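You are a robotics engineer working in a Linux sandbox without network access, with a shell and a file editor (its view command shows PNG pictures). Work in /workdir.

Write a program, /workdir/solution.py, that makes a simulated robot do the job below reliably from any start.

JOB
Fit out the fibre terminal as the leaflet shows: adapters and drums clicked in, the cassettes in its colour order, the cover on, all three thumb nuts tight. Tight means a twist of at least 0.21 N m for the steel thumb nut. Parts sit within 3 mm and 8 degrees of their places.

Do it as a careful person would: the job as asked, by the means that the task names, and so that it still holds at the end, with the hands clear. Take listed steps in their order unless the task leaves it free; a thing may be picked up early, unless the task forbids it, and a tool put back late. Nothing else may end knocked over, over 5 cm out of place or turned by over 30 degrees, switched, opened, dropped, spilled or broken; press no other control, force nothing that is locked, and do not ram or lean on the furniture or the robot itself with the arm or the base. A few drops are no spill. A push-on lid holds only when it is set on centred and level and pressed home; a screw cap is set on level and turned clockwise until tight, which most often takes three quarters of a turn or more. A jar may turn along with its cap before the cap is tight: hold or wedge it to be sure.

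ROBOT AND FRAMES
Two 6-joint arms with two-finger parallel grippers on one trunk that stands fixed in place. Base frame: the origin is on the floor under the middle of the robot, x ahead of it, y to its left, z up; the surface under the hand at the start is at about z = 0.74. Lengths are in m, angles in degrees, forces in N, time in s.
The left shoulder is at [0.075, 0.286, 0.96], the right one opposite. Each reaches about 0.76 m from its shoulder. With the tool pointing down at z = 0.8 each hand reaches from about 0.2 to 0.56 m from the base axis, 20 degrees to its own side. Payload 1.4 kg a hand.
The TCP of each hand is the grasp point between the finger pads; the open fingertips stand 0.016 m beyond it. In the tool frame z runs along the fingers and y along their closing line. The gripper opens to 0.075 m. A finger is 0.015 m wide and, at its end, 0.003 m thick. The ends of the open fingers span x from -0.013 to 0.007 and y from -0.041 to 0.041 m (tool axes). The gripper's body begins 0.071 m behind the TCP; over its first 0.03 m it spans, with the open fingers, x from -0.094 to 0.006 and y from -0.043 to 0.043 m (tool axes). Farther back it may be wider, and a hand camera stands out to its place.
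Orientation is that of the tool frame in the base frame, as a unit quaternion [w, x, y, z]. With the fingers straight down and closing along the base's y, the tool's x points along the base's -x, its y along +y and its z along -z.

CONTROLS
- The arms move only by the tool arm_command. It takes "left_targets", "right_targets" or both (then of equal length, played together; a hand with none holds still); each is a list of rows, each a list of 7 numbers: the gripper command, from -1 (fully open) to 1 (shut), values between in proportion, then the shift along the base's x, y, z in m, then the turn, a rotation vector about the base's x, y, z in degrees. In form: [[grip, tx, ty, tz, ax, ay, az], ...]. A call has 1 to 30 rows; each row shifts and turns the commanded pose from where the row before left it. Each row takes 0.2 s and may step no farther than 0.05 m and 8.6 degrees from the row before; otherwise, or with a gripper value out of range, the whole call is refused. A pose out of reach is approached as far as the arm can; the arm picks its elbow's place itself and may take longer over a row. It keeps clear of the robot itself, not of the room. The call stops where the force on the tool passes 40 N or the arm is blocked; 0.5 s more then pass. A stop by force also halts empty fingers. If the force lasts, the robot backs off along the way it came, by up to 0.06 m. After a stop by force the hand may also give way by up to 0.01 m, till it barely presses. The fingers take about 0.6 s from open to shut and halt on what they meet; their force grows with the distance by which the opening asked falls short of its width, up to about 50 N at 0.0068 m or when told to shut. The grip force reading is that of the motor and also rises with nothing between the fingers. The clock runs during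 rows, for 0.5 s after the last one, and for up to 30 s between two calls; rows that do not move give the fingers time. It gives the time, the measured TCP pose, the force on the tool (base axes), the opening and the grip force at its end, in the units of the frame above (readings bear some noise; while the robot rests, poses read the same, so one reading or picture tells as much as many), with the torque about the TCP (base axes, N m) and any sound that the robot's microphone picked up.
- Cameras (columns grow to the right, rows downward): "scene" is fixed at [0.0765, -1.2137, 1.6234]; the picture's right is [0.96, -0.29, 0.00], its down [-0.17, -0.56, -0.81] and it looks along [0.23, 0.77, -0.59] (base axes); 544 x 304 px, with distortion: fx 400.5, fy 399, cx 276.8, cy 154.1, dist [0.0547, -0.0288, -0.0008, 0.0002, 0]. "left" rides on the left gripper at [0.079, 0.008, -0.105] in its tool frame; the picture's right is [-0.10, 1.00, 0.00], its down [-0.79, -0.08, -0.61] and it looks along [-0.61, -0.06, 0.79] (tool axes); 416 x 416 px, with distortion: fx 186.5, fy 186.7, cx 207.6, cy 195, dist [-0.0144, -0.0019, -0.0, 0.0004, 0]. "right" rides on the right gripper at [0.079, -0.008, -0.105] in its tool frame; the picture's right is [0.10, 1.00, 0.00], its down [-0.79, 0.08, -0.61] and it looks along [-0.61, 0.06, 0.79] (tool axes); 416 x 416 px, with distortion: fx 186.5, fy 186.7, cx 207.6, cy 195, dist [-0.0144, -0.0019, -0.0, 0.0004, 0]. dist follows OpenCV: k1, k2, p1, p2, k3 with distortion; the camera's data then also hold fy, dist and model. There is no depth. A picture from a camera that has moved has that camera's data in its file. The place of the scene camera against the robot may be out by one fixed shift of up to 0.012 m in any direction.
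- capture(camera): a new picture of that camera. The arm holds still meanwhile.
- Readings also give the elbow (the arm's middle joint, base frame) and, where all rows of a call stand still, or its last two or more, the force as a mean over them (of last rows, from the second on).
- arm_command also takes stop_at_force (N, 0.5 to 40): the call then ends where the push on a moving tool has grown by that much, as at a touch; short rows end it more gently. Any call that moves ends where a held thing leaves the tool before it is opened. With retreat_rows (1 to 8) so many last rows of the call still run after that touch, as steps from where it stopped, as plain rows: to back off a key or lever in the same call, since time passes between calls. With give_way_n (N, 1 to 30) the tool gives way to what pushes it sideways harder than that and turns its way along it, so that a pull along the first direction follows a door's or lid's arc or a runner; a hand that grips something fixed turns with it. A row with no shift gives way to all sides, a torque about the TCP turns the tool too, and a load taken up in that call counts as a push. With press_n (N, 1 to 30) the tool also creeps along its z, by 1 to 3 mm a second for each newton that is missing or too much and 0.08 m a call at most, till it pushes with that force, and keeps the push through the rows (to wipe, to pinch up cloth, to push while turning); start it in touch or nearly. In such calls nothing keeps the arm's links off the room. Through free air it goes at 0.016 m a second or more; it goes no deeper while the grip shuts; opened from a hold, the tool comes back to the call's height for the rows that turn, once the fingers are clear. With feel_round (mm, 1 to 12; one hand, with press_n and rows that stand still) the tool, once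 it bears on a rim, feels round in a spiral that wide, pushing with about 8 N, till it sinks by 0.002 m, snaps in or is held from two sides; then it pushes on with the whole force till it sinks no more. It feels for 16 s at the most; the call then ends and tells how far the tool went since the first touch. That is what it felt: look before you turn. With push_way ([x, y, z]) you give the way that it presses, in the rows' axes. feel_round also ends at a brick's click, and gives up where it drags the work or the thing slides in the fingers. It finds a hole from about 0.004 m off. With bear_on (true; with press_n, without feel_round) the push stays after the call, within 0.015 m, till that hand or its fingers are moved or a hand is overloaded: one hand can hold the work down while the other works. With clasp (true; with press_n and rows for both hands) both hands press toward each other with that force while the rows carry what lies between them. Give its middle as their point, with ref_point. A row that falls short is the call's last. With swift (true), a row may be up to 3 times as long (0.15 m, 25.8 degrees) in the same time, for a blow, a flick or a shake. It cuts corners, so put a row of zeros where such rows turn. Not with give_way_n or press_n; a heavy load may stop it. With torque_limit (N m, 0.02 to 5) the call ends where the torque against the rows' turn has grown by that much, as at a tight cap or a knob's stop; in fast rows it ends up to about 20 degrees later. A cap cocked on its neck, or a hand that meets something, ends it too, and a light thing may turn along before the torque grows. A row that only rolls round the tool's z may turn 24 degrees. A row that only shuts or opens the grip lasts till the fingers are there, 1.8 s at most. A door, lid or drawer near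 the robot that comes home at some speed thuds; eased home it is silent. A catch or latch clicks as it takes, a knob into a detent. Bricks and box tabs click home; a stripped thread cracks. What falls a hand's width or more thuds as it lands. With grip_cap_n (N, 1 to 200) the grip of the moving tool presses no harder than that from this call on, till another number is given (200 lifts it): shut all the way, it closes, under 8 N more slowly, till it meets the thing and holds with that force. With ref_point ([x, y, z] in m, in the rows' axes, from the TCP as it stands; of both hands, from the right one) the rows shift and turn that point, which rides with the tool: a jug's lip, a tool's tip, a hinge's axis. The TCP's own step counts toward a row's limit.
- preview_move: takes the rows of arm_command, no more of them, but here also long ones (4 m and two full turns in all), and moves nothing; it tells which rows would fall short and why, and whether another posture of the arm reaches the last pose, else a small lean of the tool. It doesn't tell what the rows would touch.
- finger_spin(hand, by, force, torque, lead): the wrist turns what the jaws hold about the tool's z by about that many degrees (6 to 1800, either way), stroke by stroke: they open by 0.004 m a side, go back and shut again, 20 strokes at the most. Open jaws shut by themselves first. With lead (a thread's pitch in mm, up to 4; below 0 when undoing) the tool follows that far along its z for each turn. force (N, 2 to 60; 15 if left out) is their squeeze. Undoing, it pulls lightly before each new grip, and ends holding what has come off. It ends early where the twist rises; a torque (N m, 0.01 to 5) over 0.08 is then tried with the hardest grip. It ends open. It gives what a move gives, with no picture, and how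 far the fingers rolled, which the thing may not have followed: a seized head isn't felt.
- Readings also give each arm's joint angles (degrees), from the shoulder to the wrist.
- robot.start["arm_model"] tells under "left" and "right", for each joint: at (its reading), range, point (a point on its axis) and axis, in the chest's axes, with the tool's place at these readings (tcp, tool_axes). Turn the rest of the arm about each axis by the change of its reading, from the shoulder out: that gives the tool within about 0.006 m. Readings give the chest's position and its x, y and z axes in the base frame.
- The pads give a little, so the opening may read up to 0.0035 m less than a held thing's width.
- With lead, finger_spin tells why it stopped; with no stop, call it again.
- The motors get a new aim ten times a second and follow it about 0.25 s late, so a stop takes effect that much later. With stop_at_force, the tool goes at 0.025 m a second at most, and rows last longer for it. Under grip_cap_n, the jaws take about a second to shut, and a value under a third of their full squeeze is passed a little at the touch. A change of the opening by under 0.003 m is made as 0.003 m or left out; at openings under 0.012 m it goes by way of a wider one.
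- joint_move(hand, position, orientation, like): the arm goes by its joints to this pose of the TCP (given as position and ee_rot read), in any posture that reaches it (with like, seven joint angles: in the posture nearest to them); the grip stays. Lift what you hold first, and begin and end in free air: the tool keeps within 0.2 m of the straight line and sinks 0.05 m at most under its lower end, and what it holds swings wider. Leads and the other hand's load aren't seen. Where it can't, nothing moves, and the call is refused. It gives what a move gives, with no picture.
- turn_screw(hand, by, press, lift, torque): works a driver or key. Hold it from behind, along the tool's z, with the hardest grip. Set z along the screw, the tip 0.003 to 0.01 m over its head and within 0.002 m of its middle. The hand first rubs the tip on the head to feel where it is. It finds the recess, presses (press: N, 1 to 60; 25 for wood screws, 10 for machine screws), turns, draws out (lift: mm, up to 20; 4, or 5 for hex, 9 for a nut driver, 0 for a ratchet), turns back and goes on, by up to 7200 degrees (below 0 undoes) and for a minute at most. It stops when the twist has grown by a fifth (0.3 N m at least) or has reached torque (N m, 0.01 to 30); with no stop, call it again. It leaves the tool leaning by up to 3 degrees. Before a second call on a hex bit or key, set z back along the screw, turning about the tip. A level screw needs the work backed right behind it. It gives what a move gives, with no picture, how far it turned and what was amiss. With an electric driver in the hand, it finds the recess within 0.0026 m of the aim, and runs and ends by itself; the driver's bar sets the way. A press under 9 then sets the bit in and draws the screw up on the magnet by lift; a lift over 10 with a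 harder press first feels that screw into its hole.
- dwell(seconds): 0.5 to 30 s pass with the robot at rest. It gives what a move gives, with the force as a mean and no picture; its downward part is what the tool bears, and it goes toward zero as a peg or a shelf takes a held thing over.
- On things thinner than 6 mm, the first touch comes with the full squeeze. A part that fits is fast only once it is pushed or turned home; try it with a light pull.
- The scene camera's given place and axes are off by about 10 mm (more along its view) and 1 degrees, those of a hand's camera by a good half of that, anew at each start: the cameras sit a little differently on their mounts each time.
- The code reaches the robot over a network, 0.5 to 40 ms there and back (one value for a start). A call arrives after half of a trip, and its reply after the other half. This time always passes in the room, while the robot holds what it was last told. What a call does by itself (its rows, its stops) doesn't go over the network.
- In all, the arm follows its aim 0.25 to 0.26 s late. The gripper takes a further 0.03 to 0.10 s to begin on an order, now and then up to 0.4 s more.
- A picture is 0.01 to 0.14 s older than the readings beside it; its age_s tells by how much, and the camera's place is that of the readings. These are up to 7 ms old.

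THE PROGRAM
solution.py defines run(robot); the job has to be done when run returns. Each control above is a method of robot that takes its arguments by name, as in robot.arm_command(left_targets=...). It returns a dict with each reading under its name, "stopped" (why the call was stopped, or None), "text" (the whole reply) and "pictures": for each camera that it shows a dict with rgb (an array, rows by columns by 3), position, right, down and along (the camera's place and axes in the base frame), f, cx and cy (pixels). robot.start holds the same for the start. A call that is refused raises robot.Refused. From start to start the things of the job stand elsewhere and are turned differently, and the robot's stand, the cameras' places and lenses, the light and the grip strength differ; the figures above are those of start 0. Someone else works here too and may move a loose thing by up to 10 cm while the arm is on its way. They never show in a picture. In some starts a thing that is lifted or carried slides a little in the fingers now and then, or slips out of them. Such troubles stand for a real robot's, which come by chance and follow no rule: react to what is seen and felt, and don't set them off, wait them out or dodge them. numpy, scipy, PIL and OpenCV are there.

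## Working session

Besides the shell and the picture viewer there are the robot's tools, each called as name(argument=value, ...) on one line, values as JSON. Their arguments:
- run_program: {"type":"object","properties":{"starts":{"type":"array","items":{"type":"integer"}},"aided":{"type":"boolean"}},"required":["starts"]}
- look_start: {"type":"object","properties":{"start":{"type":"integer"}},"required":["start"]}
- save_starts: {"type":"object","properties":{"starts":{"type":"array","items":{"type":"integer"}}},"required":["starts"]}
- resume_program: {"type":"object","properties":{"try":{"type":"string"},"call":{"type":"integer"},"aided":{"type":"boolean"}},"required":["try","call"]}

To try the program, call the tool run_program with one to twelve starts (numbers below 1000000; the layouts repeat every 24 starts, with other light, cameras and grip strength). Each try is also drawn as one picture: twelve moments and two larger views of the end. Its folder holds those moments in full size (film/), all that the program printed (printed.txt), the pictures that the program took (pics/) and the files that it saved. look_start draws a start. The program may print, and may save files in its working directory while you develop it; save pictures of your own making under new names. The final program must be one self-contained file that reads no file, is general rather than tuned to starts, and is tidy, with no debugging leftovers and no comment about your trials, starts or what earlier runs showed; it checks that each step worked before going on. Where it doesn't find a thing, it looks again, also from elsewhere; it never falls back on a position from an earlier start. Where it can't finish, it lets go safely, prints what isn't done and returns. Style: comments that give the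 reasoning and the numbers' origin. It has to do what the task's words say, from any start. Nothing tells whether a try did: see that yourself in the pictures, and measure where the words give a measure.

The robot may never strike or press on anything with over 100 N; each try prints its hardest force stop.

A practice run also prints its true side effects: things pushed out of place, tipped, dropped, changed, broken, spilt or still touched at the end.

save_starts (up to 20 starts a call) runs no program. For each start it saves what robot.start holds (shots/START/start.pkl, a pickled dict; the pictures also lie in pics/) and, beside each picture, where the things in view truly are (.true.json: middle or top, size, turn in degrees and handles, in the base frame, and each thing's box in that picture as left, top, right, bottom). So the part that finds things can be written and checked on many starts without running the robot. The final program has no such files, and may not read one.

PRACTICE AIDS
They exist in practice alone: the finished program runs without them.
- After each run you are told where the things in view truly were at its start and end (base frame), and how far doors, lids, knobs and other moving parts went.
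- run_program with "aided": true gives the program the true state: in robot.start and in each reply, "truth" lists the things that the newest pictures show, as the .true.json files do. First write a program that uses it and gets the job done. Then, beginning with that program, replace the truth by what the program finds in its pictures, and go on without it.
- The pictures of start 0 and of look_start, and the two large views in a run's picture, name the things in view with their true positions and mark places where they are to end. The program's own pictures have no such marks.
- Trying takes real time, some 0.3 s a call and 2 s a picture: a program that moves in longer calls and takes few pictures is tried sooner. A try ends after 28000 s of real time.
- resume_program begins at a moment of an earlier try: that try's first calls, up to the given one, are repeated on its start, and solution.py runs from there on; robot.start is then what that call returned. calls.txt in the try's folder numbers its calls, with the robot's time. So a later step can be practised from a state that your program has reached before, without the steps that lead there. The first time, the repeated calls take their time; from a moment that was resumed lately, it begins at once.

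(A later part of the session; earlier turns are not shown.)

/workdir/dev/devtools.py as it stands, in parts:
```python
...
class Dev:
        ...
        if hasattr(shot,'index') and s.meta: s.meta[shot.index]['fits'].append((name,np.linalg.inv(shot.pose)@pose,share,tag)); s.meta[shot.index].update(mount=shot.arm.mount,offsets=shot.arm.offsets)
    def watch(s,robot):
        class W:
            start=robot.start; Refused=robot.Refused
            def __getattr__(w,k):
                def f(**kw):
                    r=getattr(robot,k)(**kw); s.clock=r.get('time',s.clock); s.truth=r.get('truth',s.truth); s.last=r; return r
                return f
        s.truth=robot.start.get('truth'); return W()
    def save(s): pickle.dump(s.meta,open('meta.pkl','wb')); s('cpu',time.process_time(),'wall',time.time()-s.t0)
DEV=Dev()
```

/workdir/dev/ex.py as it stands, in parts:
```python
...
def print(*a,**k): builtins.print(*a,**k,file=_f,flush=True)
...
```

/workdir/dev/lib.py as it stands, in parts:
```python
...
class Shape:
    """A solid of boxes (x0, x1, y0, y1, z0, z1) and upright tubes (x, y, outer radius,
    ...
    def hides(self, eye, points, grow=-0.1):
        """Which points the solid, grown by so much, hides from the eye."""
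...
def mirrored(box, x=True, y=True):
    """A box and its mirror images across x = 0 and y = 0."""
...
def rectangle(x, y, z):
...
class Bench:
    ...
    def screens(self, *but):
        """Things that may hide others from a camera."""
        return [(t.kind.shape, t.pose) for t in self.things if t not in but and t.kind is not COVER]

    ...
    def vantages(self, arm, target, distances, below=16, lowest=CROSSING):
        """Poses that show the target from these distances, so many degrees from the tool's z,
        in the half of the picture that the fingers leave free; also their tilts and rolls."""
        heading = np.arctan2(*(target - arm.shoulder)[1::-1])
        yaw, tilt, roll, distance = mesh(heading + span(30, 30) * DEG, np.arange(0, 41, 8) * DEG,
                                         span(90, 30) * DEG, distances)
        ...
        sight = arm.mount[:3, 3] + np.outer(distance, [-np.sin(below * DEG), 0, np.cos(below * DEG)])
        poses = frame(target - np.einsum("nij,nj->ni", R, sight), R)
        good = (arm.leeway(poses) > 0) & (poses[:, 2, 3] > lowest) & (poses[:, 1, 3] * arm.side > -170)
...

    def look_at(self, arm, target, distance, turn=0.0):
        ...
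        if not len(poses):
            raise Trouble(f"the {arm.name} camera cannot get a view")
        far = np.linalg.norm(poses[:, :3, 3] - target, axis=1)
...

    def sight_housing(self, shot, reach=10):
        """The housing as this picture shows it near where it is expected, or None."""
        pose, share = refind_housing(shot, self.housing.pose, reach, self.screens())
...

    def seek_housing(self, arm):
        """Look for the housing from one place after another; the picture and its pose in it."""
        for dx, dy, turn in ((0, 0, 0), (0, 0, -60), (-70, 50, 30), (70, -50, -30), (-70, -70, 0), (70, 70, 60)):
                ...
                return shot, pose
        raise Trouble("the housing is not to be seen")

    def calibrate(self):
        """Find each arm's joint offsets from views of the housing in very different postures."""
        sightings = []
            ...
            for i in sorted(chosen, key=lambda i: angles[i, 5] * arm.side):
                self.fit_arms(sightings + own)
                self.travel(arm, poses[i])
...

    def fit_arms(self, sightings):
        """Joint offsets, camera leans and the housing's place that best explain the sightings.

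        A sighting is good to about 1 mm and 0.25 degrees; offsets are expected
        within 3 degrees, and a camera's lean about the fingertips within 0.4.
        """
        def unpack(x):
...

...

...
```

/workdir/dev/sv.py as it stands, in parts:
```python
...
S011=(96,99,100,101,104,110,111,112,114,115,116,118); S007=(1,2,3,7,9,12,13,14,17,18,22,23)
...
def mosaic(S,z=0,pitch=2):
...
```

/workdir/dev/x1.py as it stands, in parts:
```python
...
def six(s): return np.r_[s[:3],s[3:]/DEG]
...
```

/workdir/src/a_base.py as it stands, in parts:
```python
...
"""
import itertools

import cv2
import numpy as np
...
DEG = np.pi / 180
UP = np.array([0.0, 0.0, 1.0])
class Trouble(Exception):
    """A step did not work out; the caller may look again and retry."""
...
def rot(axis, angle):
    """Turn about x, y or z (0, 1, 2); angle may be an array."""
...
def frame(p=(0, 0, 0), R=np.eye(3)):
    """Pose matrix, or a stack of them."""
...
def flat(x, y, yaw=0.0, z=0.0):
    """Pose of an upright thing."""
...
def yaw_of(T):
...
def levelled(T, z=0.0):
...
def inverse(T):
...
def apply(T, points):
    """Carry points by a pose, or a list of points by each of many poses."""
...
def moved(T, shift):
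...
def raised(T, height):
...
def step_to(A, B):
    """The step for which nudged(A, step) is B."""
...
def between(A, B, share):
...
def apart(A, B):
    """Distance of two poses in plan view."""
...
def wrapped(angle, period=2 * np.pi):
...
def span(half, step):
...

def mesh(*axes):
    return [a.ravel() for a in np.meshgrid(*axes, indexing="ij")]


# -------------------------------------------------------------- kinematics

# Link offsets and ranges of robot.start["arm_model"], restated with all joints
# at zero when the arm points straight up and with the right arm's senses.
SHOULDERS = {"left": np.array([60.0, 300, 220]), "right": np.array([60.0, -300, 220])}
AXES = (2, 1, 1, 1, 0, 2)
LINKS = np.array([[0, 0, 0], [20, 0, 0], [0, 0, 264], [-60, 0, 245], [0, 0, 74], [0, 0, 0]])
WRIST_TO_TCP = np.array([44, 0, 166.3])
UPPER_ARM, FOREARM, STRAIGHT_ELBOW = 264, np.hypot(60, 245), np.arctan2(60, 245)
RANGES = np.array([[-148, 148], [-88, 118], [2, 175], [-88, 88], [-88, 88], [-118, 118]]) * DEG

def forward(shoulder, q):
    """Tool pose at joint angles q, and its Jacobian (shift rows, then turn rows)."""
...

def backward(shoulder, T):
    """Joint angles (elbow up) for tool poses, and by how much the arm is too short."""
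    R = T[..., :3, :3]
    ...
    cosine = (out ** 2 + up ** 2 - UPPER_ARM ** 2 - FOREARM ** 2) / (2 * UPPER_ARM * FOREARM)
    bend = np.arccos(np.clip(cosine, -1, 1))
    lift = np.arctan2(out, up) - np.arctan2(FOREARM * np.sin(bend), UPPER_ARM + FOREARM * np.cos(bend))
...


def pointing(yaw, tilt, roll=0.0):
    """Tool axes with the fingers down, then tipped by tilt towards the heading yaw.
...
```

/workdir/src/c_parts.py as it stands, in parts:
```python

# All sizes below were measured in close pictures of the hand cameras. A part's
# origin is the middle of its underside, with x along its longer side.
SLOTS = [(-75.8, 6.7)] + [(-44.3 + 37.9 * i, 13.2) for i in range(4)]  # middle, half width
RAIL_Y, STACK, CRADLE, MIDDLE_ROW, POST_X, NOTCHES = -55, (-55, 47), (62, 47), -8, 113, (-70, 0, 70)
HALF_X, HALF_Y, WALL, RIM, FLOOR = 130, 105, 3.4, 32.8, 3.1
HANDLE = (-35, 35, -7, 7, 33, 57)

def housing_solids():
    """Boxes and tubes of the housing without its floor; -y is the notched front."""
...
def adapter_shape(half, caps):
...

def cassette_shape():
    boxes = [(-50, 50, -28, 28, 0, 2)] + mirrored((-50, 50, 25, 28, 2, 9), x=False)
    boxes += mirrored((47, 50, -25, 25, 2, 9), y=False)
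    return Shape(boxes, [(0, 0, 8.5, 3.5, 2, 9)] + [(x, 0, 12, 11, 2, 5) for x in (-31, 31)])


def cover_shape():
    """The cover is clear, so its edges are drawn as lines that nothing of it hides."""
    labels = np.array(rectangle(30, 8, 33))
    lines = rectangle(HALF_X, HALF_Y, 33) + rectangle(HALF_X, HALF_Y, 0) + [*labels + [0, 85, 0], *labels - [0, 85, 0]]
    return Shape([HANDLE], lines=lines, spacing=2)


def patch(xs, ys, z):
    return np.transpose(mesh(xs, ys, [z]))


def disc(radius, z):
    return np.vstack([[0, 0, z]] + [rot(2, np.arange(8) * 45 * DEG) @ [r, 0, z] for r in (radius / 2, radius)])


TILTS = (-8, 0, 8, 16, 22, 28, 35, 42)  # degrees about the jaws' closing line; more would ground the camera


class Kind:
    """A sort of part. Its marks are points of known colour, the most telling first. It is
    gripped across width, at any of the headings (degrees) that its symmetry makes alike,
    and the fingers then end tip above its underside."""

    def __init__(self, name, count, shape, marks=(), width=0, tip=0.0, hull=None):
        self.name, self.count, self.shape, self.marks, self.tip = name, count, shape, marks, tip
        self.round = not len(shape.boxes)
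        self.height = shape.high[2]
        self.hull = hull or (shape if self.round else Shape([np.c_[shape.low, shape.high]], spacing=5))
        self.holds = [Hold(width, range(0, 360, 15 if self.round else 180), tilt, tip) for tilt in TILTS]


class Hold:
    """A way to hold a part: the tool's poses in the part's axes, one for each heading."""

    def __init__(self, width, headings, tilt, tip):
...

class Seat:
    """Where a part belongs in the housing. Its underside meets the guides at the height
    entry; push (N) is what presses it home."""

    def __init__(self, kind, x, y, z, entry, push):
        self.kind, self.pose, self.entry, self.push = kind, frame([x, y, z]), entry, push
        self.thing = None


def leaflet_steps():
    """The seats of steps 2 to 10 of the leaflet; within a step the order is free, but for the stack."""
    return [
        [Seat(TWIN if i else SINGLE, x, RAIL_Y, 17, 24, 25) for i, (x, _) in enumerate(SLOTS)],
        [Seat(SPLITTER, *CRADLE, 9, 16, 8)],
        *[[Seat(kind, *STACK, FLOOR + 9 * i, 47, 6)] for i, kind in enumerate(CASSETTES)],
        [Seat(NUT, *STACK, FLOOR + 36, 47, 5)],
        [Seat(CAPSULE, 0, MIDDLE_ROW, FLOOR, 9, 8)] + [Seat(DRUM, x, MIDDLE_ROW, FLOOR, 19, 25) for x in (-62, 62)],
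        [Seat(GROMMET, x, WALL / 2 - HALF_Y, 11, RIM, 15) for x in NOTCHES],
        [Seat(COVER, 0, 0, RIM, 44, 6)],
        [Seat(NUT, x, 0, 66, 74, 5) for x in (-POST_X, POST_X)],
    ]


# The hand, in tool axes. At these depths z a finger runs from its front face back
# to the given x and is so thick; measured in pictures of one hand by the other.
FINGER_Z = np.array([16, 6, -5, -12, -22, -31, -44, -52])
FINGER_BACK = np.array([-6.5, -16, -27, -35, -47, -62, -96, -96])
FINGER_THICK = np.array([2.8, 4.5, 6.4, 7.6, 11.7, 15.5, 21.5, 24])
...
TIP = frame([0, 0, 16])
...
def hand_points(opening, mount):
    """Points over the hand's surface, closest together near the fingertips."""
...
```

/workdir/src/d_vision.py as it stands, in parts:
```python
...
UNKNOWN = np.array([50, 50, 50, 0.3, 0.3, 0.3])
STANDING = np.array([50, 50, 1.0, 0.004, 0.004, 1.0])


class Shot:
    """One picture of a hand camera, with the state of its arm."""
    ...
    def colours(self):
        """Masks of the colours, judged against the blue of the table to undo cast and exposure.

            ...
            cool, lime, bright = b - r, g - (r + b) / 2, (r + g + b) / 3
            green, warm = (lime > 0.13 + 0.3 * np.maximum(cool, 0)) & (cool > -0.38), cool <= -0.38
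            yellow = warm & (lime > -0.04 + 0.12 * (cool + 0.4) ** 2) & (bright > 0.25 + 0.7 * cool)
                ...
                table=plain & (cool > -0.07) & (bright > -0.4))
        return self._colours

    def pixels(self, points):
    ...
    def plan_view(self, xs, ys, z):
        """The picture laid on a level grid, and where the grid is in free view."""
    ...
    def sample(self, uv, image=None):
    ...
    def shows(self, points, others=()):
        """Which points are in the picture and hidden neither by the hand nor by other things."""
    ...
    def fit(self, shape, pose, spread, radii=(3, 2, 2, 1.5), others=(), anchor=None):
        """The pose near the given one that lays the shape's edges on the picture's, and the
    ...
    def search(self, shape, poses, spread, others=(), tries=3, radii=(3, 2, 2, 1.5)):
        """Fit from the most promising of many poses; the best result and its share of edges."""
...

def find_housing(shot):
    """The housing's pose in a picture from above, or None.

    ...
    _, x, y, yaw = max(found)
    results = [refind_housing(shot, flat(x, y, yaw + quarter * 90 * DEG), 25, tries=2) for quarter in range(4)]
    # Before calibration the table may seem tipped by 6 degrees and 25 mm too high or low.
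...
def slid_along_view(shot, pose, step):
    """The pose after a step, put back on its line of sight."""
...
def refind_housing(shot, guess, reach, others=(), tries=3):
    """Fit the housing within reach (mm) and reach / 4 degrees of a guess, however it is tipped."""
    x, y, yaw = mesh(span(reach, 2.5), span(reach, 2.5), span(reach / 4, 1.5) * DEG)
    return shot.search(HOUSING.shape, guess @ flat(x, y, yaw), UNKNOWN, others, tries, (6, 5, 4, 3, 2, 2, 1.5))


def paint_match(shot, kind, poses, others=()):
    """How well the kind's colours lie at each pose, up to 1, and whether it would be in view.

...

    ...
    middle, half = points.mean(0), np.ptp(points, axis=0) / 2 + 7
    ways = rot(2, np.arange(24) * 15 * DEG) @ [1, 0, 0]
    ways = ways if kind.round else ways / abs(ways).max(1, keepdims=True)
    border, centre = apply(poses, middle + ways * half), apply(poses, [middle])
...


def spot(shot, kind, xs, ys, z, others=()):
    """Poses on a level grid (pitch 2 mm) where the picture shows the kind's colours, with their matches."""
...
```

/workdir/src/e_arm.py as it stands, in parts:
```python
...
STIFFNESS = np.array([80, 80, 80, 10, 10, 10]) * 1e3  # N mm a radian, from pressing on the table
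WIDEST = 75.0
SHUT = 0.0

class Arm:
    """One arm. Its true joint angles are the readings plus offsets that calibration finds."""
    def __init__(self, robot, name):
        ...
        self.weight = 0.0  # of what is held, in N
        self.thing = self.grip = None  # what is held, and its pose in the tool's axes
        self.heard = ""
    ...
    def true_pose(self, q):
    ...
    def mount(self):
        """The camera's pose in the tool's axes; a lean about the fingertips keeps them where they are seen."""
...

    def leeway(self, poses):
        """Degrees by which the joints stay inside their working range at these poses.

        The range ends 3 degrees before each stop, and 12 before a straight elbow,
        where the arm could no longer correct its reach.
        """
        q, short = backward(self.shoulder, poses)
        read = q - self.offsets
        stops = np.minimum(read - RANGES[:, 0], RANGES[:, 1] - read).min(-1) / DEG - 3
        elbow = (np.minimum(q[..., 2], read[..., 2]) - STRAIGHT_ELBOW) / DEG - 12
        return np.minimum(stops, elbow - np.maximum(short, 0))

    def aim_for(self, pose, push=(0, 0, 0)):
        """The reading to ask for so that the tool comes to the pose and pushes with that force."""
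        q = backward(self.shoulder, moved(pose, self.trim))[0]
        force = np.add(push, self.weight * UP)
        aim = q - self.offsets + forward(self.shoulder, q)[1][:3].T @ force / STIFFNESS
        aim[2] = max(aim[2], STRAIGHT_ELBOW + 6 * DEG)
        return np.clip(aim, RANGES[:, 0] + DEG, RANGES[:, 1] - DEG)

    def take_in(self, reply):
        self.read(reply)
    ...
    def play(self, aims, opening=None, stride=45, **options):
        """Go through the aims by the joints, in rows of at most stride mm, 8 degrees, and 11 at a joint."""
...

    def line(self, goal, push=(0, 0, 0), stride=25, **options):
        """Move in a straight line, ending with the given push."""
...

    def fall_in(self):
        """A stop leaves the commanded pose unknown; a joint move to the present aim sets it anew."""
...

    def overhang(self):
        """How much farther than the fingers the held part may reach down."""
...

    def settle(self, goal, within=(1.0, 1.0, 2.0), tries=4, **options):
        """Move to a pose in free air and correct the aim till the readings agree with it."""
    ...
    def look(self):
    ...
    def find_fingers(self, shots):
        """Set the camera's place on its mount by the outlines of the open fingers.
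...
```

View /workdir/v/a.png

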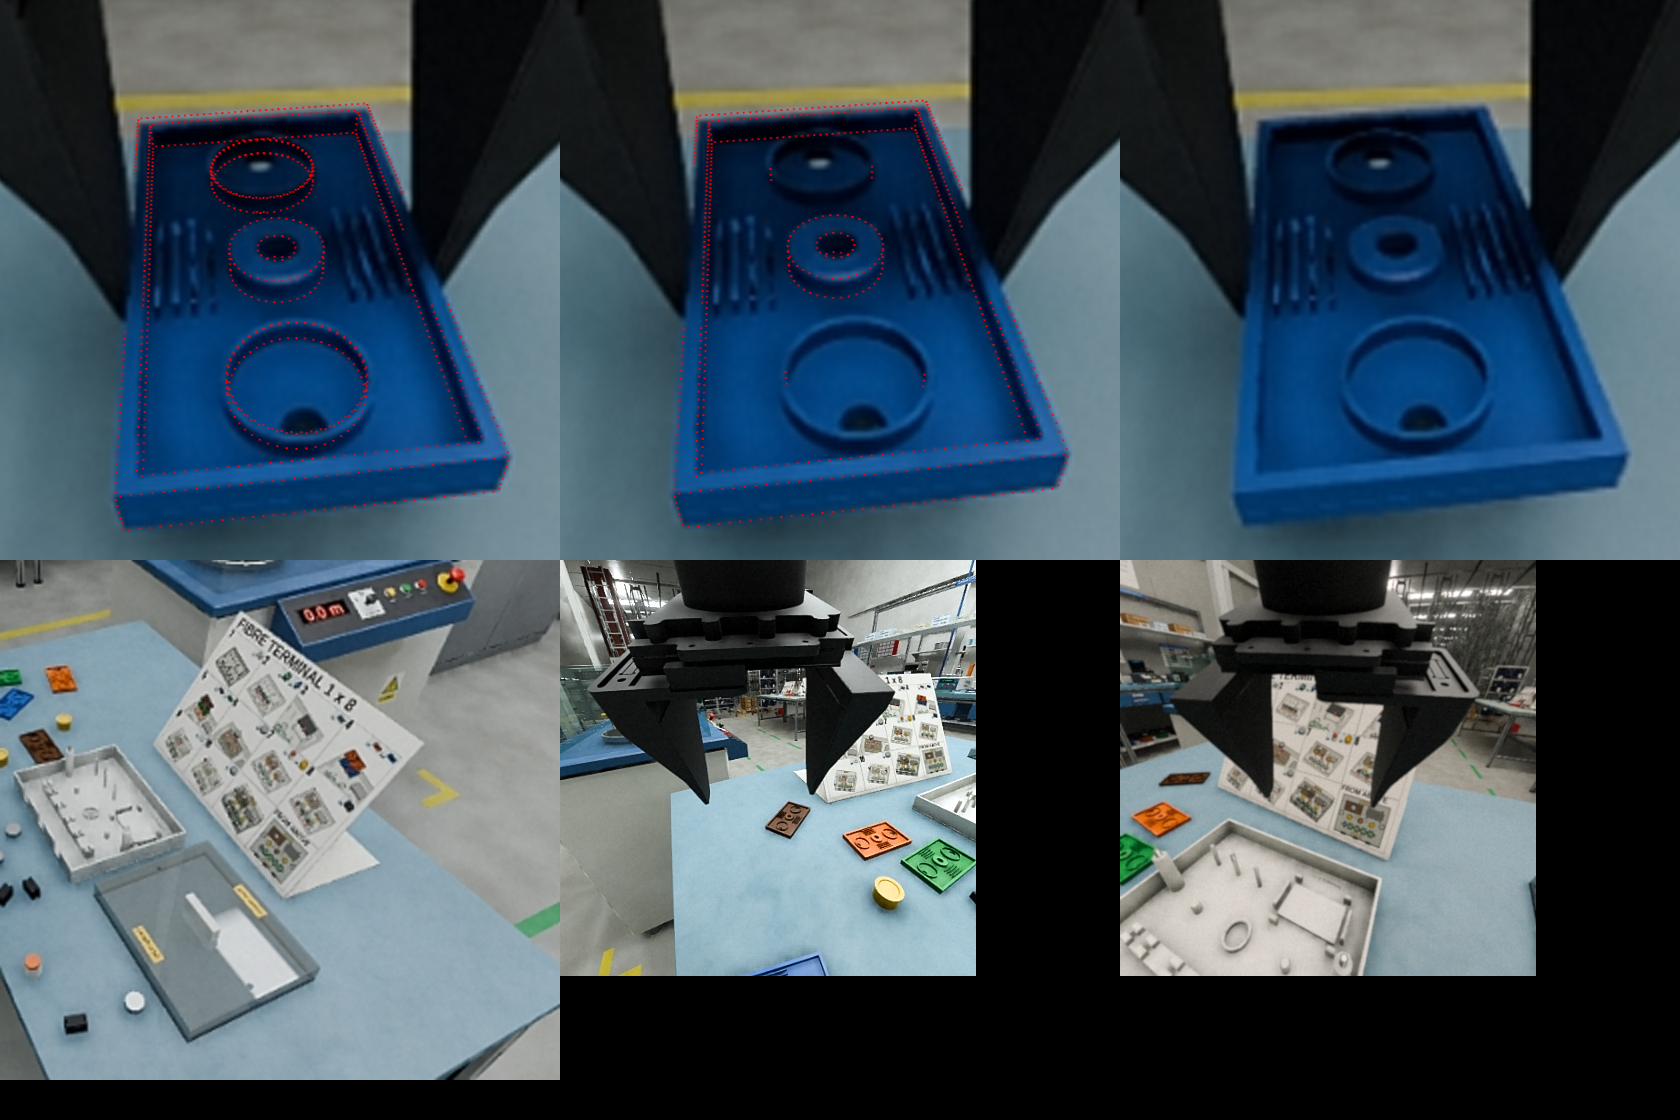

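```bash
cd /workdir; cp -r src src_ctx3; python - <<'E'
import re
def sub(f,a,b,c=1):
    s=open(f).read(); assert a in s,(f,a); open(f,'w').write(s.replace(a,b,c))
f='src/a_base.py'
sub(f,'import itertools\n','import itertools\nfrom collections import namedtuple\n')
sub(f,'''def backward(shoulder, T):
    """Joint angles (elbow up) for tool poses, and by how much the arm is too short."""''','''def backward(shoulder, T, least_bend=0.0):
    """Joint angles (elbow up) for tool poses, and by how much the arm is too short.

    Out of reach, the wrist stays on the line from the shoulder to its place.
    """''')
sub(f,"bend = np.arccos(np.clip(cosine, -1, 1))","bend = np.maximum(np.arccos(np.clip(cosine, -1, 1)), least_bend)")
sub(f,'''def mesh(*axes):
    return [a.ravel() for a in np.meshgrid(*axes, indexing="ij")]
''','''def mesh(*axes):
    return [a.ravel() for a in np.meshgrid(*axes, indexing="ij")]


def around(pose, shifts, turns):
    """The pose shifted along x and y and turned about its vertical, in all combinations."""
    x, y, yaw = mesh(shifts, shifts, np.multiply(turns, DEG))
    return moved(flat(x, y, yaw) @ frame(R=pose[:3, :3]), pose[:3, 3])


def circle(count):
    """Level unit vectors all round."""
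    return rot(2, np.arange(count) * 2 * np.pi / count)[..., 0]
''')
f='src/c_parts.py'
s=open(f).read()
a=s.index('def cassette_shape'); b=s.index('class Seat')
s=s[:a]+'''def cassette_shape():
    boxes = [(-50, 50, -28, 28, 0, 4)] + mirrored((-50, 50, 25.1, 28, 4, 9), x=False)
    boxes += mirrored((47.1, 50, -25.1, 25.1, 4, 9), y=False)
    return Shape(boxes, [(0, 0, 9.2, 3.7, 4, 8.5)] + [(x, 0, 12.5, 11.1, 4, 7.5) for x in (-29, 29)])


def grommet_shape():
    return Shape([(-10.6, 10.6, -2.1, 2.1, 0, 22)] + mirrored((-14.2, 14.2, 2.1, 7.5, 0, 22), x=False), spacing=1)


def cover_shape():
    """The cover is clear, so its edges are drawn as lines that nothing of it hides."""
    label = np.array(rectangle(30.2, 7.3, LID))
    lines = rectangle(HALF_X, HALF_Y, LID) + rectangle(HALF_X, HALF_Y, 0)
    return Shape([HANDLE], lines=[*lines, *label + [0, 84.2, 0], *label - [0, 84.2, 0]], spacing=2)


def patch(xs, ys, z):
    return np.transpose(mesh(xs, ys, [z]))


def disc(radius, z):
    return np.vstack([[0, 0, 0], circle(8) * radius / 2, circle(8) * radius]) + z * UP


# Degrees about the jaws' closing line. At 52 the camera would be as low as the fingertips.
TILTS = (-8, 0, 8, 16, 22, 28, 35, 42, 49)


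class Hold:
    """A way to hold a part: across width, with the fingers ending tip above its underside.

    It has one tool pose (in the part's axes) for each heading that the part's symmetry
    makes alike. A rough hold is off the middle, or steep, and only serves to fetch the part.
    """

    def __init__(self, width, tip, tilt, headings, at=(0, 0), turn=0, rough=False):
        self.width, self.tip, self.tilt, self.rough = width, tip, tilt, rough or tilt > 35
        R = pointing(0, tilt * DEG)
        # The middle of the pads' ends comes over the place, their lowest corner to tip.
        position = -R @ [0, 0, 11]
        position[2] = tip - (FINGERTIPS @ R.T)[:, 2].min()
        self.headings = np.multiply(headings, DEG)
        self.pose = flat(*at, turn * DEG) @ frame(position, R)
        self.poses = flat(0, 0, self.headings) @ self.pose


class Kind:
    """A sort of thing. Its marks are points of known colour, the most telling first. Each of
    its grasps is (width, tip, place, turn), the first being the one by which it is fitted."""

    def __init__(self, name, count, shape, marks=(), grasps=(), hull=None):
        self.name, self.count, self.shape, self.marks = name, count, shape, marks
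        self.round = not len(shape.boxes)
        self.height, self.radius = shape.high[2], shape.radius
        self.hull = hull or (shape if self.round else Shape([np.c_[shape.low, shape.high]], spacing=20))
        self.corners = np.array(list(itertools.product(*np.c_[shape.low, shape.high])))
        self.half = shape.high[:2]
        sides = [np.linspace(a, b, int(np.linalg.norm(np.subtract(b, a)) / 12) + 2) for a, b in rectangle(*self.half, 0)]
        self.outline = circle(12) * self.radius if self.round else np.vstack(sides)
        headings = range(0, 360, 15 if self.round else 180)
        self.holds = [Hold(width, tip, tilt, headings, *place, rough=i > 0)
                      for i, (width, tip, *place) in enumerate(grasps) for tilt in TILTS]

    def beyond(self, poses, points):
        """How far, in plan view, points lie outside the footprint at each pose."""
        local = abs(apply(inverse(poses), points)[..., :2])
        if self.round:
            return np.linalg.norm(local, axis=-1) - self.radius
        x, y = np.moveaxis(local - self.half, -1, 0)
        return np.hypot(np.maximum(x, 0), np.maximum(y, 0)) + np.minimum(np.maximum(x, y), 0)


def adapter(colour, count, half, caps):
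    marks = [(colour, patch(span(half - 2, 2.2), (-11, -8, 8, 11), 9)), ("pale", patch(span(half - 2, 2.2), [0], 9)),
             ("black", patch(caps, (-16.5, 16.5), 8))]
    return Kind(colour + " adapter", count, adapter_shape(half, caps), marks, [(38, 0)])


def housing():
    """It is slid by a wall: at the corners' sides, the middles, and between the notches."""
    walls = Shape(*housing_solids(), spacing=20)
    shape = Shape([(-HALF_X, HALF_X, -HALF_Y, HALF_Y, 0, FLOOR), *walls.boxes.reshape(-1, 6)], walls.tubes, spacing=2.5)
    kind = Kind("housing", 1, shape, hull=walls)
    places = [((x, HALF_Y - WALL / 2), 0) for x in (-100, -35, 35, 100)] + [((HALF_X - WALL / 2, y), 90) for y in (-65, 65)]
    kind.holds = [Hold(WALL, 16, tilt, (0, 180), at, turn + flip)
                  for at, turn in places for flip in (0, 180) for tilt in (0, 16, 28)]
    return kind


HOUSING = housing()
SINGLE, TWIN = adapter("blue", 1, 6.4, [0]), adapter("green", 4, 12.9, [-6.4, 6.4])
SPLITTER = Kind("splitter", 1, Shape([(-40, 40, -25, 25, 0, 12)], lines=rectangle(32, 10.9, 12)),
                [("black", patch(span(36, 12), (-21, -16, 16, 21), 12)), ("pale", patch(span(24, 12), (-8, 8), 12))],
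                [(50, 0), (50, 0, (-25, 0))])
CASSETTES = [Kind(colour + " cassette", 1, cassette_shape(), [(colour, patch(span(47, 15.7), span(25, 12.5), 7))],
                  [(56, 0), (56, 0, (-35, 0))])
             for colour in ("blue", "orange", "green", "brown")]  # from the bottom up, as in the leaflet
NUT = Kind("thumb nut", 3, Shape(tubes=[(0, 0, 14, 0, 0, 15)], spacing=1), [("pale", disc(11, 15))], [(28, 3)])
CAPSULE = Kind("capsule", 1, Shape(tubes=[(0, 0, 11, 0, 0, 23), (0, 0, 11.2, 0, 23, 30)], spacing=1),
               [("orange", disc(8, 30))], [(22, 12)])
DRUM = Kind("drum", 2, Shape(tubes=[(0, 0, 14.5, 0, 0, 19.4), (0, 0, 16.4, 12.1, 19.4, 22)], spacing=1),
            [("yellow", disc(14, 22))], [(32, 7), (32, 13)])
GROMMET = Kind("grommet", 3, grommet_shape(), [("black", patch(span(12, 4), (-5, 5), 22))],
               [(15, 6), (15, 12, (-8, 0)), (29, 12, (0, 0), 90)])
COVER = Kind("cover", 1, cover_shape(),
             [("yellow", patch(span(27, 6.75), (80, 89), LID)), ("yellow", patch(span(27, 6.75), (-80, -89), LID)),
              ("pale", patch(span(30, 10), (-3, 3), 57))],
             [(14, LID + 3)], hull=Shape([(-HALF_X, HALF_X, -HALF_Y, HALF_Y, 0, LID), HANDLE], spacing=15))
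KINDS = [COVER, SPLITTER, *CASSETTES, TWIN, SINGLE, DRUM, CAPSULE, GROMMET, NUT]

# What stays put: the strip that the adapters lie on, the leaflet on its easel (which leans
# back by 25 degrees from its front, -y), and the beam that carries the arms.
STRIP = Kind("strip", 1, Shape([(-130, 130, -7, 7, 0, 8)], spacing=20))
EASEL = Shape([(-225, 225, 0.36 * z - 85, 85, z, z + 40) for z in range(0, 320, 40)], spacing=200)
LEAFLET = Kind("leaflet", 1, EASEL, hull=EASEL)
TRUNK = Kind("trunk", 1, Shape([(-135, 135, -380, 380, 0, 165)], spacing=200))


'''+s[b:]
s=s.replace("HANDLE = (-35, 35, -7, 7, 33, 57)","LID = 33  # the cover's top, over its own rim\nHANDLE = (-35, 35, -6.8, 6.8, LID, 57)\nFINGERTIPS = np.array([[-6.5, 0, 16], [6.5, 0, 16]])  # the ends of a finger's edge, in tool axes")
a=s.index('class Seat'); b=s.index('# The hand, in tool axes')
s=s[:a]+'''class Seat:
    """Where a part belongs in the housing. Its underside meets the guides at the height
    entry. It is pressed home with push (N), or, without one, till it clicks."""

    def __init__(self, name, kind, x, y, z, entry, push=None):
        self.name, self.kind, self.pose, self.push = name, kind, frame([x, y, z]), push
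        self.depth = entry - z
        self.thing, self.fast = None, False


def leaflet_steps():
    """The seats of steps 2 to 10 of the leaflet; within each list the order is free."""
    sides = (("left", -1), ("right", 1))
    return [
        [Seat(f"adapter {i + 1}", TWIN if i else SINGLE, x, RAIL_Y, 17, 24) for i, (x, _) in enumerate(SLOTS)],
        [Seat("splitter", SPLITTER, *CRADLE, 9, 16, 10)],
        *[[Seat(kind.name, kind, *STACK, FLOOR + 9 * i, 46, 6)] for i, kind in enumerate(CASSETTES)],
        [Seat("stack nut", NUT, *STACK, FLOOR + 36, 46.6, 4)],
        [Seat("capsule", CAPSULE, 0, MIDDLE_ROW, FLOOR, 9, 8)]
        + [Seat(f"{name} drum", DRUM, 62 * side, MIDDLE_ROW, FLOOR, 18.5) for name, side in sides],
        [Seat(f"grommet {i + 1}", GROMMET, x, WALL / 2 - HALF_Y, 11, RIM, 12) for i, x in enumerate(NOTCHES)],
        [Seat("cover", COVER, 0, 0, RIM, 44, 14)],
        [Seat(f"{name} cover nut", NUT, POST_X * side, 0, RIM + LID, 74, 4) for name, side in sides],
    ]


'''+s[b:]
open(f,'w').write(s)

f='src/d_vision.py'
s=open(f).read()
a=s.index("            green, warm = "); b=s.index("        return self._colours")
s=s[:a]+'''            warm = cool < -0.32
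            green = ~warm & (lime > 0.09 + 0.3 * np.maximum(cool, 0))
            blue = ~green & (cool > 0.03) & ((lime < 0.12 * cool - 0.045) | (cool > 0.5))
            yellow = warm & (lime > -0.06 - 0.08 * cool) & (bright > 0.1 + 0.6 * cool)
            red, dull = (cool < -0.38) & ~yellow, bright < 0.45 * cool - 0.03
            plain = ~green & ~blue & (cool > -0.38)
            self._colours = dict(
                green=green, blue=blue, yellow=yellow, orange=red & ~dull, brown=red & dull,
                black=plain & (bright < np.where(cool < -0.06, -0.28, -0.6)),
                pale=plain & ~yellow & (cool < -0.09) & (bright > -0.28),
                table=plain & (cool > -0.08) & (bright > -0.45))
'''+s[b:]
a=s.index("def find_housing"); b=s.index("    results = [refind_housing(shot, flat(x, y, yaw + quarter")
s=s[:a]+'''def best_oblong(field, xs, ys, half, border, yaws):
    """Pose of the oblong that holds most of a field (+1 to -1 on a level grid) and
    has least of it in a border, between the given distances, round it."""
    reach = span(np.hypot(*half) + border[1], xs[1] - xs[0])
    grid = np.stack(np.broadcast_arrays(reach[:, None], reach, 0), -1)
    found = []
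    for yaw in np.multiply(yaws, DEG):
        beyond = (abs(grid @ rot(2, yaw))[..., :2] - half).max(-1)
        kernel = (beyond < 0) - 1.5 * ((beyond > border[0]) & (beyond < border[1]))
        score = cv2.filter2D(field.astype(np.float32), -1, kernel.astype(np.float32), borderType=cv2.BORDER_CONSTANT)
        i, j = np.unravel_index(np.where(field > 0, score, -np.inf).argmax(), score.shape)
        found.append((score[i, j], xs[i], ys[j], yaw))
    return flat(*max(found)[1:])


def find_housing(shot):
    """The housing's pose in a picture from above, or None.

    It is sought as a pale, colourless oblong on the blue table; the fit of its
    inner ribs and pins then tells it from the leaflet and shows how it is turned.
    """
    xs, ys = np.arange(200, 900, 6), np.arange(-500, 500, 6)
    view, seen = shot.plan_view(xs, ys, 15)
    blueness = (view[..., 2] - view[..., 0]) / (view.mean(-1) + 10)
    pale = (blueness < np.percentile(blueness[seen], 75) / 3) & (view.min(-1) > 90)
    pale &= np.hypot(xs[:, None] - shot.pose[0, 3], ys - shot.pose[1, 3]) < 1.3 * shot.pose[2, 3] + 150
    guess = best_oblong(np.where(pale, 1, -1) * seen * (xs[:, None] < 800), xs, ys, HOUSING.half, (5, 25), range(0, 180, 6))
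'''+s[b:].replace("refind_housing(shot, flat(x, y, yaw + quarter * 90 * DEG), 25, tries=2)","refind_housing(shot, guess @ flat(0, 0, quarter * 90 * DEG), 25, tries=2)")
s=s.replace('''    x, y, yaw = mesh(span(reach, 2.5), span(reach, 2.5), span(reach / 4, 1.5) * DEG)
    return shot.search(HOUSING.shape, guess @ flat(x, y, yaw), UNKNOWN''','''    poses = around(guess, span(reach, 2.5), span(reach / 4, 1.5))
    return shot.search(HOUSING.shape, poses, UNKNOWN''')
s=s.replace("    ways = rot(2, np.arange(24) * 15 * DEG) @ [1, 0, 0]\n    ways = ways if kind.round else ways / abs(ways).max(1, keepdims=True)","    ways = circle(24) if kind.round else circle(24) / abs(circle(24)).max(1, keepdims=True)")
a=s.index("def spot(")
s=s[:a]+'''def best_painted(shot, kind, poses, others=()):
    """The middle one of the poses at which the kind's colours lie best, and its match."""
    match = paint_match(shot, kind, poses, others)[0]
    best = np.flatnonzero(match > match.max() - 0.03)
    corners = apply(poses[best], kind.corners).reshape(len(best), -1)
    i = best[np.linalg.norm(corners - corners.mean(0), axis=1).argmin()]
    return poses[i], match[i]


def spot(shot, kind, z, others=()):
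    """Poses at the height z where the picture shows the kind's colours, with their matches."""
    colour, points = kind.marks[0]
    middle = points.mean(0)
    size = np.sqrt(np.prod(np.ptp(points[:, :2], axis=0) + 4))
    reach = span(max(1.3 * shot.pose[2, 3], 280), 2)
    xs, ys = (shot.pose[i, 3] + reach for i in (0, 1))
    grid = np.stack(np.broadcast_arrays(xs[:, None], ys, z + middle[2]), -1)
    mask = shot.sample(shot.pixels(grid), shot.colours[colour].astype(np.float32)) * shot.shows(grid)
    blobs = cv2.GaussianBlur(mask, (0, 0), size / 7) - 0.8 * cv2.GaussianBlur(mask, (0, 0), size / 3.5)
    peaks = np.argwhere((blobs == cv2.dilate(blobs, np.ones((9, 9)))) & (blobs > 0.2))
    found = []
    for i, j in sorted(peaks, key=lambda peak: -blobs[tuple(peak)])[:kind.count + 12]:
        turns = [0] if kind.round else span(175, 7) if kind is COVER else span(85, 12)
        step = max(2, size / 15)
        poses = around(flat(xs[i], ys[j], 0, z), span(3 * step, step), turns) @ frame(-middle * [1, 1, 0])
        pose, match = best_painted(shot, kind, poses)
        if match > 0.4:
            poses = around(pose, span(step, step / 3), [0] if kind.round else span(9, 3))
            pose = best_painted(shot, kind, poses)[0]
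            match, seen = paint_match(shot, kind, pose[None], others)
            found += [(match[0], pose)] if seen[0] and match[0] > 0.5 else []
    return found
'''
s=s.replace("STANDING = np.array([50, 50, 1.0, 0.004, 0.004, 1.0])","STANDING = np.array([50, 50, 1.0, 0.004, 0.004, 1.0])\nLEANING = np.array([50, 50, 1.0, 0.15, 0.15, 1.0])")
open(f,'w').write(s)

f='src/e_arm.py'
s=open(f).read()
a=s.index("    def leeway"); b=s.index("    def take_in")
s=s[:a]+'''    def leeway(self, poses):
        """How far (mm) these poses lie inside the arm's working range.

        The range ends where the elbow is nearly straight, and 3 degrees before
        each stop; there a degree counts as 3 mm.
        """
        q, short = backward(self.shoulder, poses)
        read = q - self.offsets
        stops = np.minimum(read - RANGES[:, 0], RANGES[:, 1] - read).min(-1) / DEG - 3
        slack = (UPPER_ARM + FOREARM) * (1 - np.cos((LEAST_BEND + self.offsets[2]) / 2))
        return np.minimum(3 * stops, -short - slack)

    def aim_for(self, pose, push=(0, 0, 0), twist=0.0):
        """The reading to ask for so that the tool comes to the pose and pushes with
        that force and that twist (N mm) about the vertical."""
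        q = backward(self.shoulder, moved(pose, self.trim), LEAST_BEND + self.offsets[2] - 3 * DEG)[0]
        wrench = np.r_[np.add(push, self.weight * UP), 0, 0, twist]
        aim = q - self.offsets + forward(self.shoulder, q)[1].T @ wrench / STIFFNESS
        return np.clip(aim, RANGES[:, 0] + DEG, RANGES[:, 1] - DEG)

'''+s[b:]
a=s.index("    def line("); b=s.index("    def fall_in")
s=s[:a]+'''    def line(self, goal, down=0.0, **options):
        """Move in a straight line, ending with a downward push of so many N."""
        step = step_to(self.goal, goal)
        count = int(max(np.linalg.norm(step[:3]) / 25, np.linalg.norm(step[3:]) / (7 * DEG))) + 1
        shares = np.arange(1, count + 1) / count
        aims = [self.aim_for(between(self.goal, goal, s), -down * UP * (s == 1)) for s in shares]
        self.goal = goal
        self.play(aims, **options)

    def touch(self, goal, down=3.0):
        """Come down onto something at 25 mm a second; four times that may strike with 40 N."""
        self.line(goal, down, stride=5)

    def cross(self, goal, height, fence, opening=None):
        """Go straight up, across by the joints, and straight down to the goal. On the way
        across, the hand and its load stay above the height and short of x = fence."""
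        bulk = hand_points(WIDEST, self.mount)
        if self.thing:
            bulk = np.vstack([bulk, apply(self.grip, self.thing.kind.corners)])

        def column(pose):
            rise = max(height - apply(pose, bulk)[:, 2].min(), 0)
            return [raised(pose, z) for z in np.linspace(0, rise, int(np.ceil(rise / 35)) + 1)]

        up, down = column(self.goal), column(goal)[::-1]
        if not self.in_step:
            self.play([self.aim_for(pose) for pose in up])
            self.fall_in()
            up = up[-1:]
        a, b = (backward(self.shoulder, pose, LEAST_BEND)[0] for pose in (up[-1], down[0]))
        count = int(max(apart(up[-1], down[0]) / 80, abs(b - a).max() / (25 * DEG))) + 1
        across = [column(forward(self.shoulder, q)[0])[-1] for q in np.linspace(a, b, count + 1)[1:-1]]
        across = [moved(pose, [min(fence - apply(pose, bulk)[:, 0].max(), 0), 0, 0]) for pose in across]
        self.goal, self.trim = goal, np.zeros(3)
        self.play([self.aim_for(pose) for pose in up[1:] + across + down + [goal]], opening)

'''+s[b:]
a=s.index("    def overhang"); b=s.index("    def settle")
s=s[:a]+s[b:]
s=s.replace("WIDEST = 75.0\n","LEAST_BEND = 22 * DEG  # with a straighter elbow the arm follows its rows late and badly\nWIDEST = 75.0\n")
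s=s.replace("self.thing = self.grip = None  # what is held, and its pose in the tool's axes","self.thing = self.hold = self.grip = None  # what is held, how, and its pose in the tool's axes")
open(f,'w').write(s)
E
cat > src/f_bench.py <<'E'


# --------------------------------------------------------------- the bench

CROSSING = 112  # least height of a hand between places: the handle of the fitted cover is 90 high


class Thing:
    """A part, at a pose on the bench or on its seat in the housing, or a fixture."""

    def __init__(self, kind, pose):
        self.kind, self.pose, self.seat = kind, pose, None
        self.held = False

    @property
    def upright(self):
        return self.pose[2, 2] > np.cos(8 * DEG)

    def gap(self, kind, poses):
        """Room in plan view between this thing and one of that kind at each pose, up to 80 mm."""
        room = np.minimum(self.kind.beyond(self.pose, poses[:, :3, 3]) - kind.radius, 80)
        near = room < 80
        inside = room[near] + kind.radius - kind.half.min()
        room[near] = np.minimum(kind.beyond(poses[near], apply(self.pose, self.kind.outline)).min(-1), inside)
        return np.minimum(room, 80)


class Bench:
    """What is known of the work place, and how the cameras find it out."""

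    def __init__(self, robot):
        self.arms = [Arm(robot, name) for name in SHOULDERS]
        self.housing = Thing(HOUSING, flat(540, 0))  # only where to look first
        self.things = []
        self.fixtures = [Thing(TRUNK, np.eye(4))]
        self.strip = self.leaflet = self.table = None
        self.parked = set()
        self.surveys = 0

    @property
    def loose(self):
        return [thing for thing in self.things if not thing.seat and not thing.held]

    def set_housing(self, pose):
        self.housing.pose = pose
        for thing in self.things:
            if thing.seat:
                thing.pose = pose @ thing.seat.pose

    def forget(self, thing):
        self.things.remove(thing)
        if thing.seat:
            thing.seat.thing, thing.seat.fast = None, False

    def obstacles(self, *but):
        return [t for t in [self.housing] + self.things + self.fixtures if t not in but and not t.held]

    def screens(self, *but):
        """Things that may hide others from a camera."""
        return [(t.kind.shape, t.pose) for t in self.things if t not in but and not t.held and t.kind is not COVER]

    def on_table(self, kind, poses):
        """How far the footprint lies inside the table's edges at each pose."""
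        corners = apply(poses, kind.outline if kind.round else kind.corners)[..., :2]
        return np.minimum(corners - self.table[0], self.table[1] - corners).min((-1, -2))

    def clearance(self, arm, poses, opening, obstacles):
        """The least room round the hand at each pose, beyond a margin, up to 8 mm.

        The margin is 1.5 mm at the fingertips and grows by 0.04 of the distance
        from them, for a tool that leans two degrees more than it should.
        """
        points = hand_points(opening, arm.mount)
        margin = 1.5 + 0.04 * np.linalg.norm(points - TIP[:3, 3], axis=1)
        world = apply(poses, points)
        room = np.where(points[:, 2] < 0, world[..., 2], np.inf)
        for thing in obstacles:
            hull = thing.kind.hull
            if len(poses) and apart(poses, thing.pose).min() < hull.radius + 200:
                local = apply(inverse(thing.pose), world)
                near = ((local > hull.low - 15) & (local < hull.high + 15)).all(-1)
                room[near] = np.minimum(room[near], hull.distance(local[near]))
        return np.minimum((room - margin).min(1), 8)

    # ---- moving a camera about

    def travel(self, arm, goal, opening=None):
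        """Take one hand to a pose, with the other out of its way."""
        for other in self.arms:
            if other is not arm:
                self.park(other)
        self.parked.discard(arm)
        # At the crossing height the leaflet has leant 40 mm back from its foot.
        fence = apply(self.leaflet.pose, LEAFLET.outline)[:, 0].min() + 20 if self.leaflet else np.inf
        arm.cross(goal, CROSSING, fence, opening)

    def park(self, arm):
        if arm not in self.parked:
            arm.cross(frame([270, 420 * arm.side, 230], pointing(25 * DEG * arm.side, 0)), CROSSING, np.inf)
            self.parked.add(arm)

    def vantages(self, arm, target, distances):
        """Poses that show the target from these distances, 16 degrees from the tool's z,
        in the half of the picture that the fingers leave free; also their tilts and rolls."""
        heading = np.arctan2(*(target - arm.shoulder)[1::-1])
        yaw, tilt, roll, distance = mesh(heading + span(30, 30) * DEG, np.arange(0, 41, 8) * DEG,
                                         span(90, 30) * DEG, distances)
        R = pointing(yaw, tilt, roll)
        sight = arm.mount[:3, 3] + np.outer(distance, [-np.sin(16 * DEG), 0, np.cos(16 * DEG)])
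        poses = frame(target - np.einsum("nij,nj->ni", R, sight), R)
        good = (arm.leeway(poses) > 5) & (poses[:, 2, 3] > CROSSING) & (poses[:, 1, 3] * arm.side > -170)
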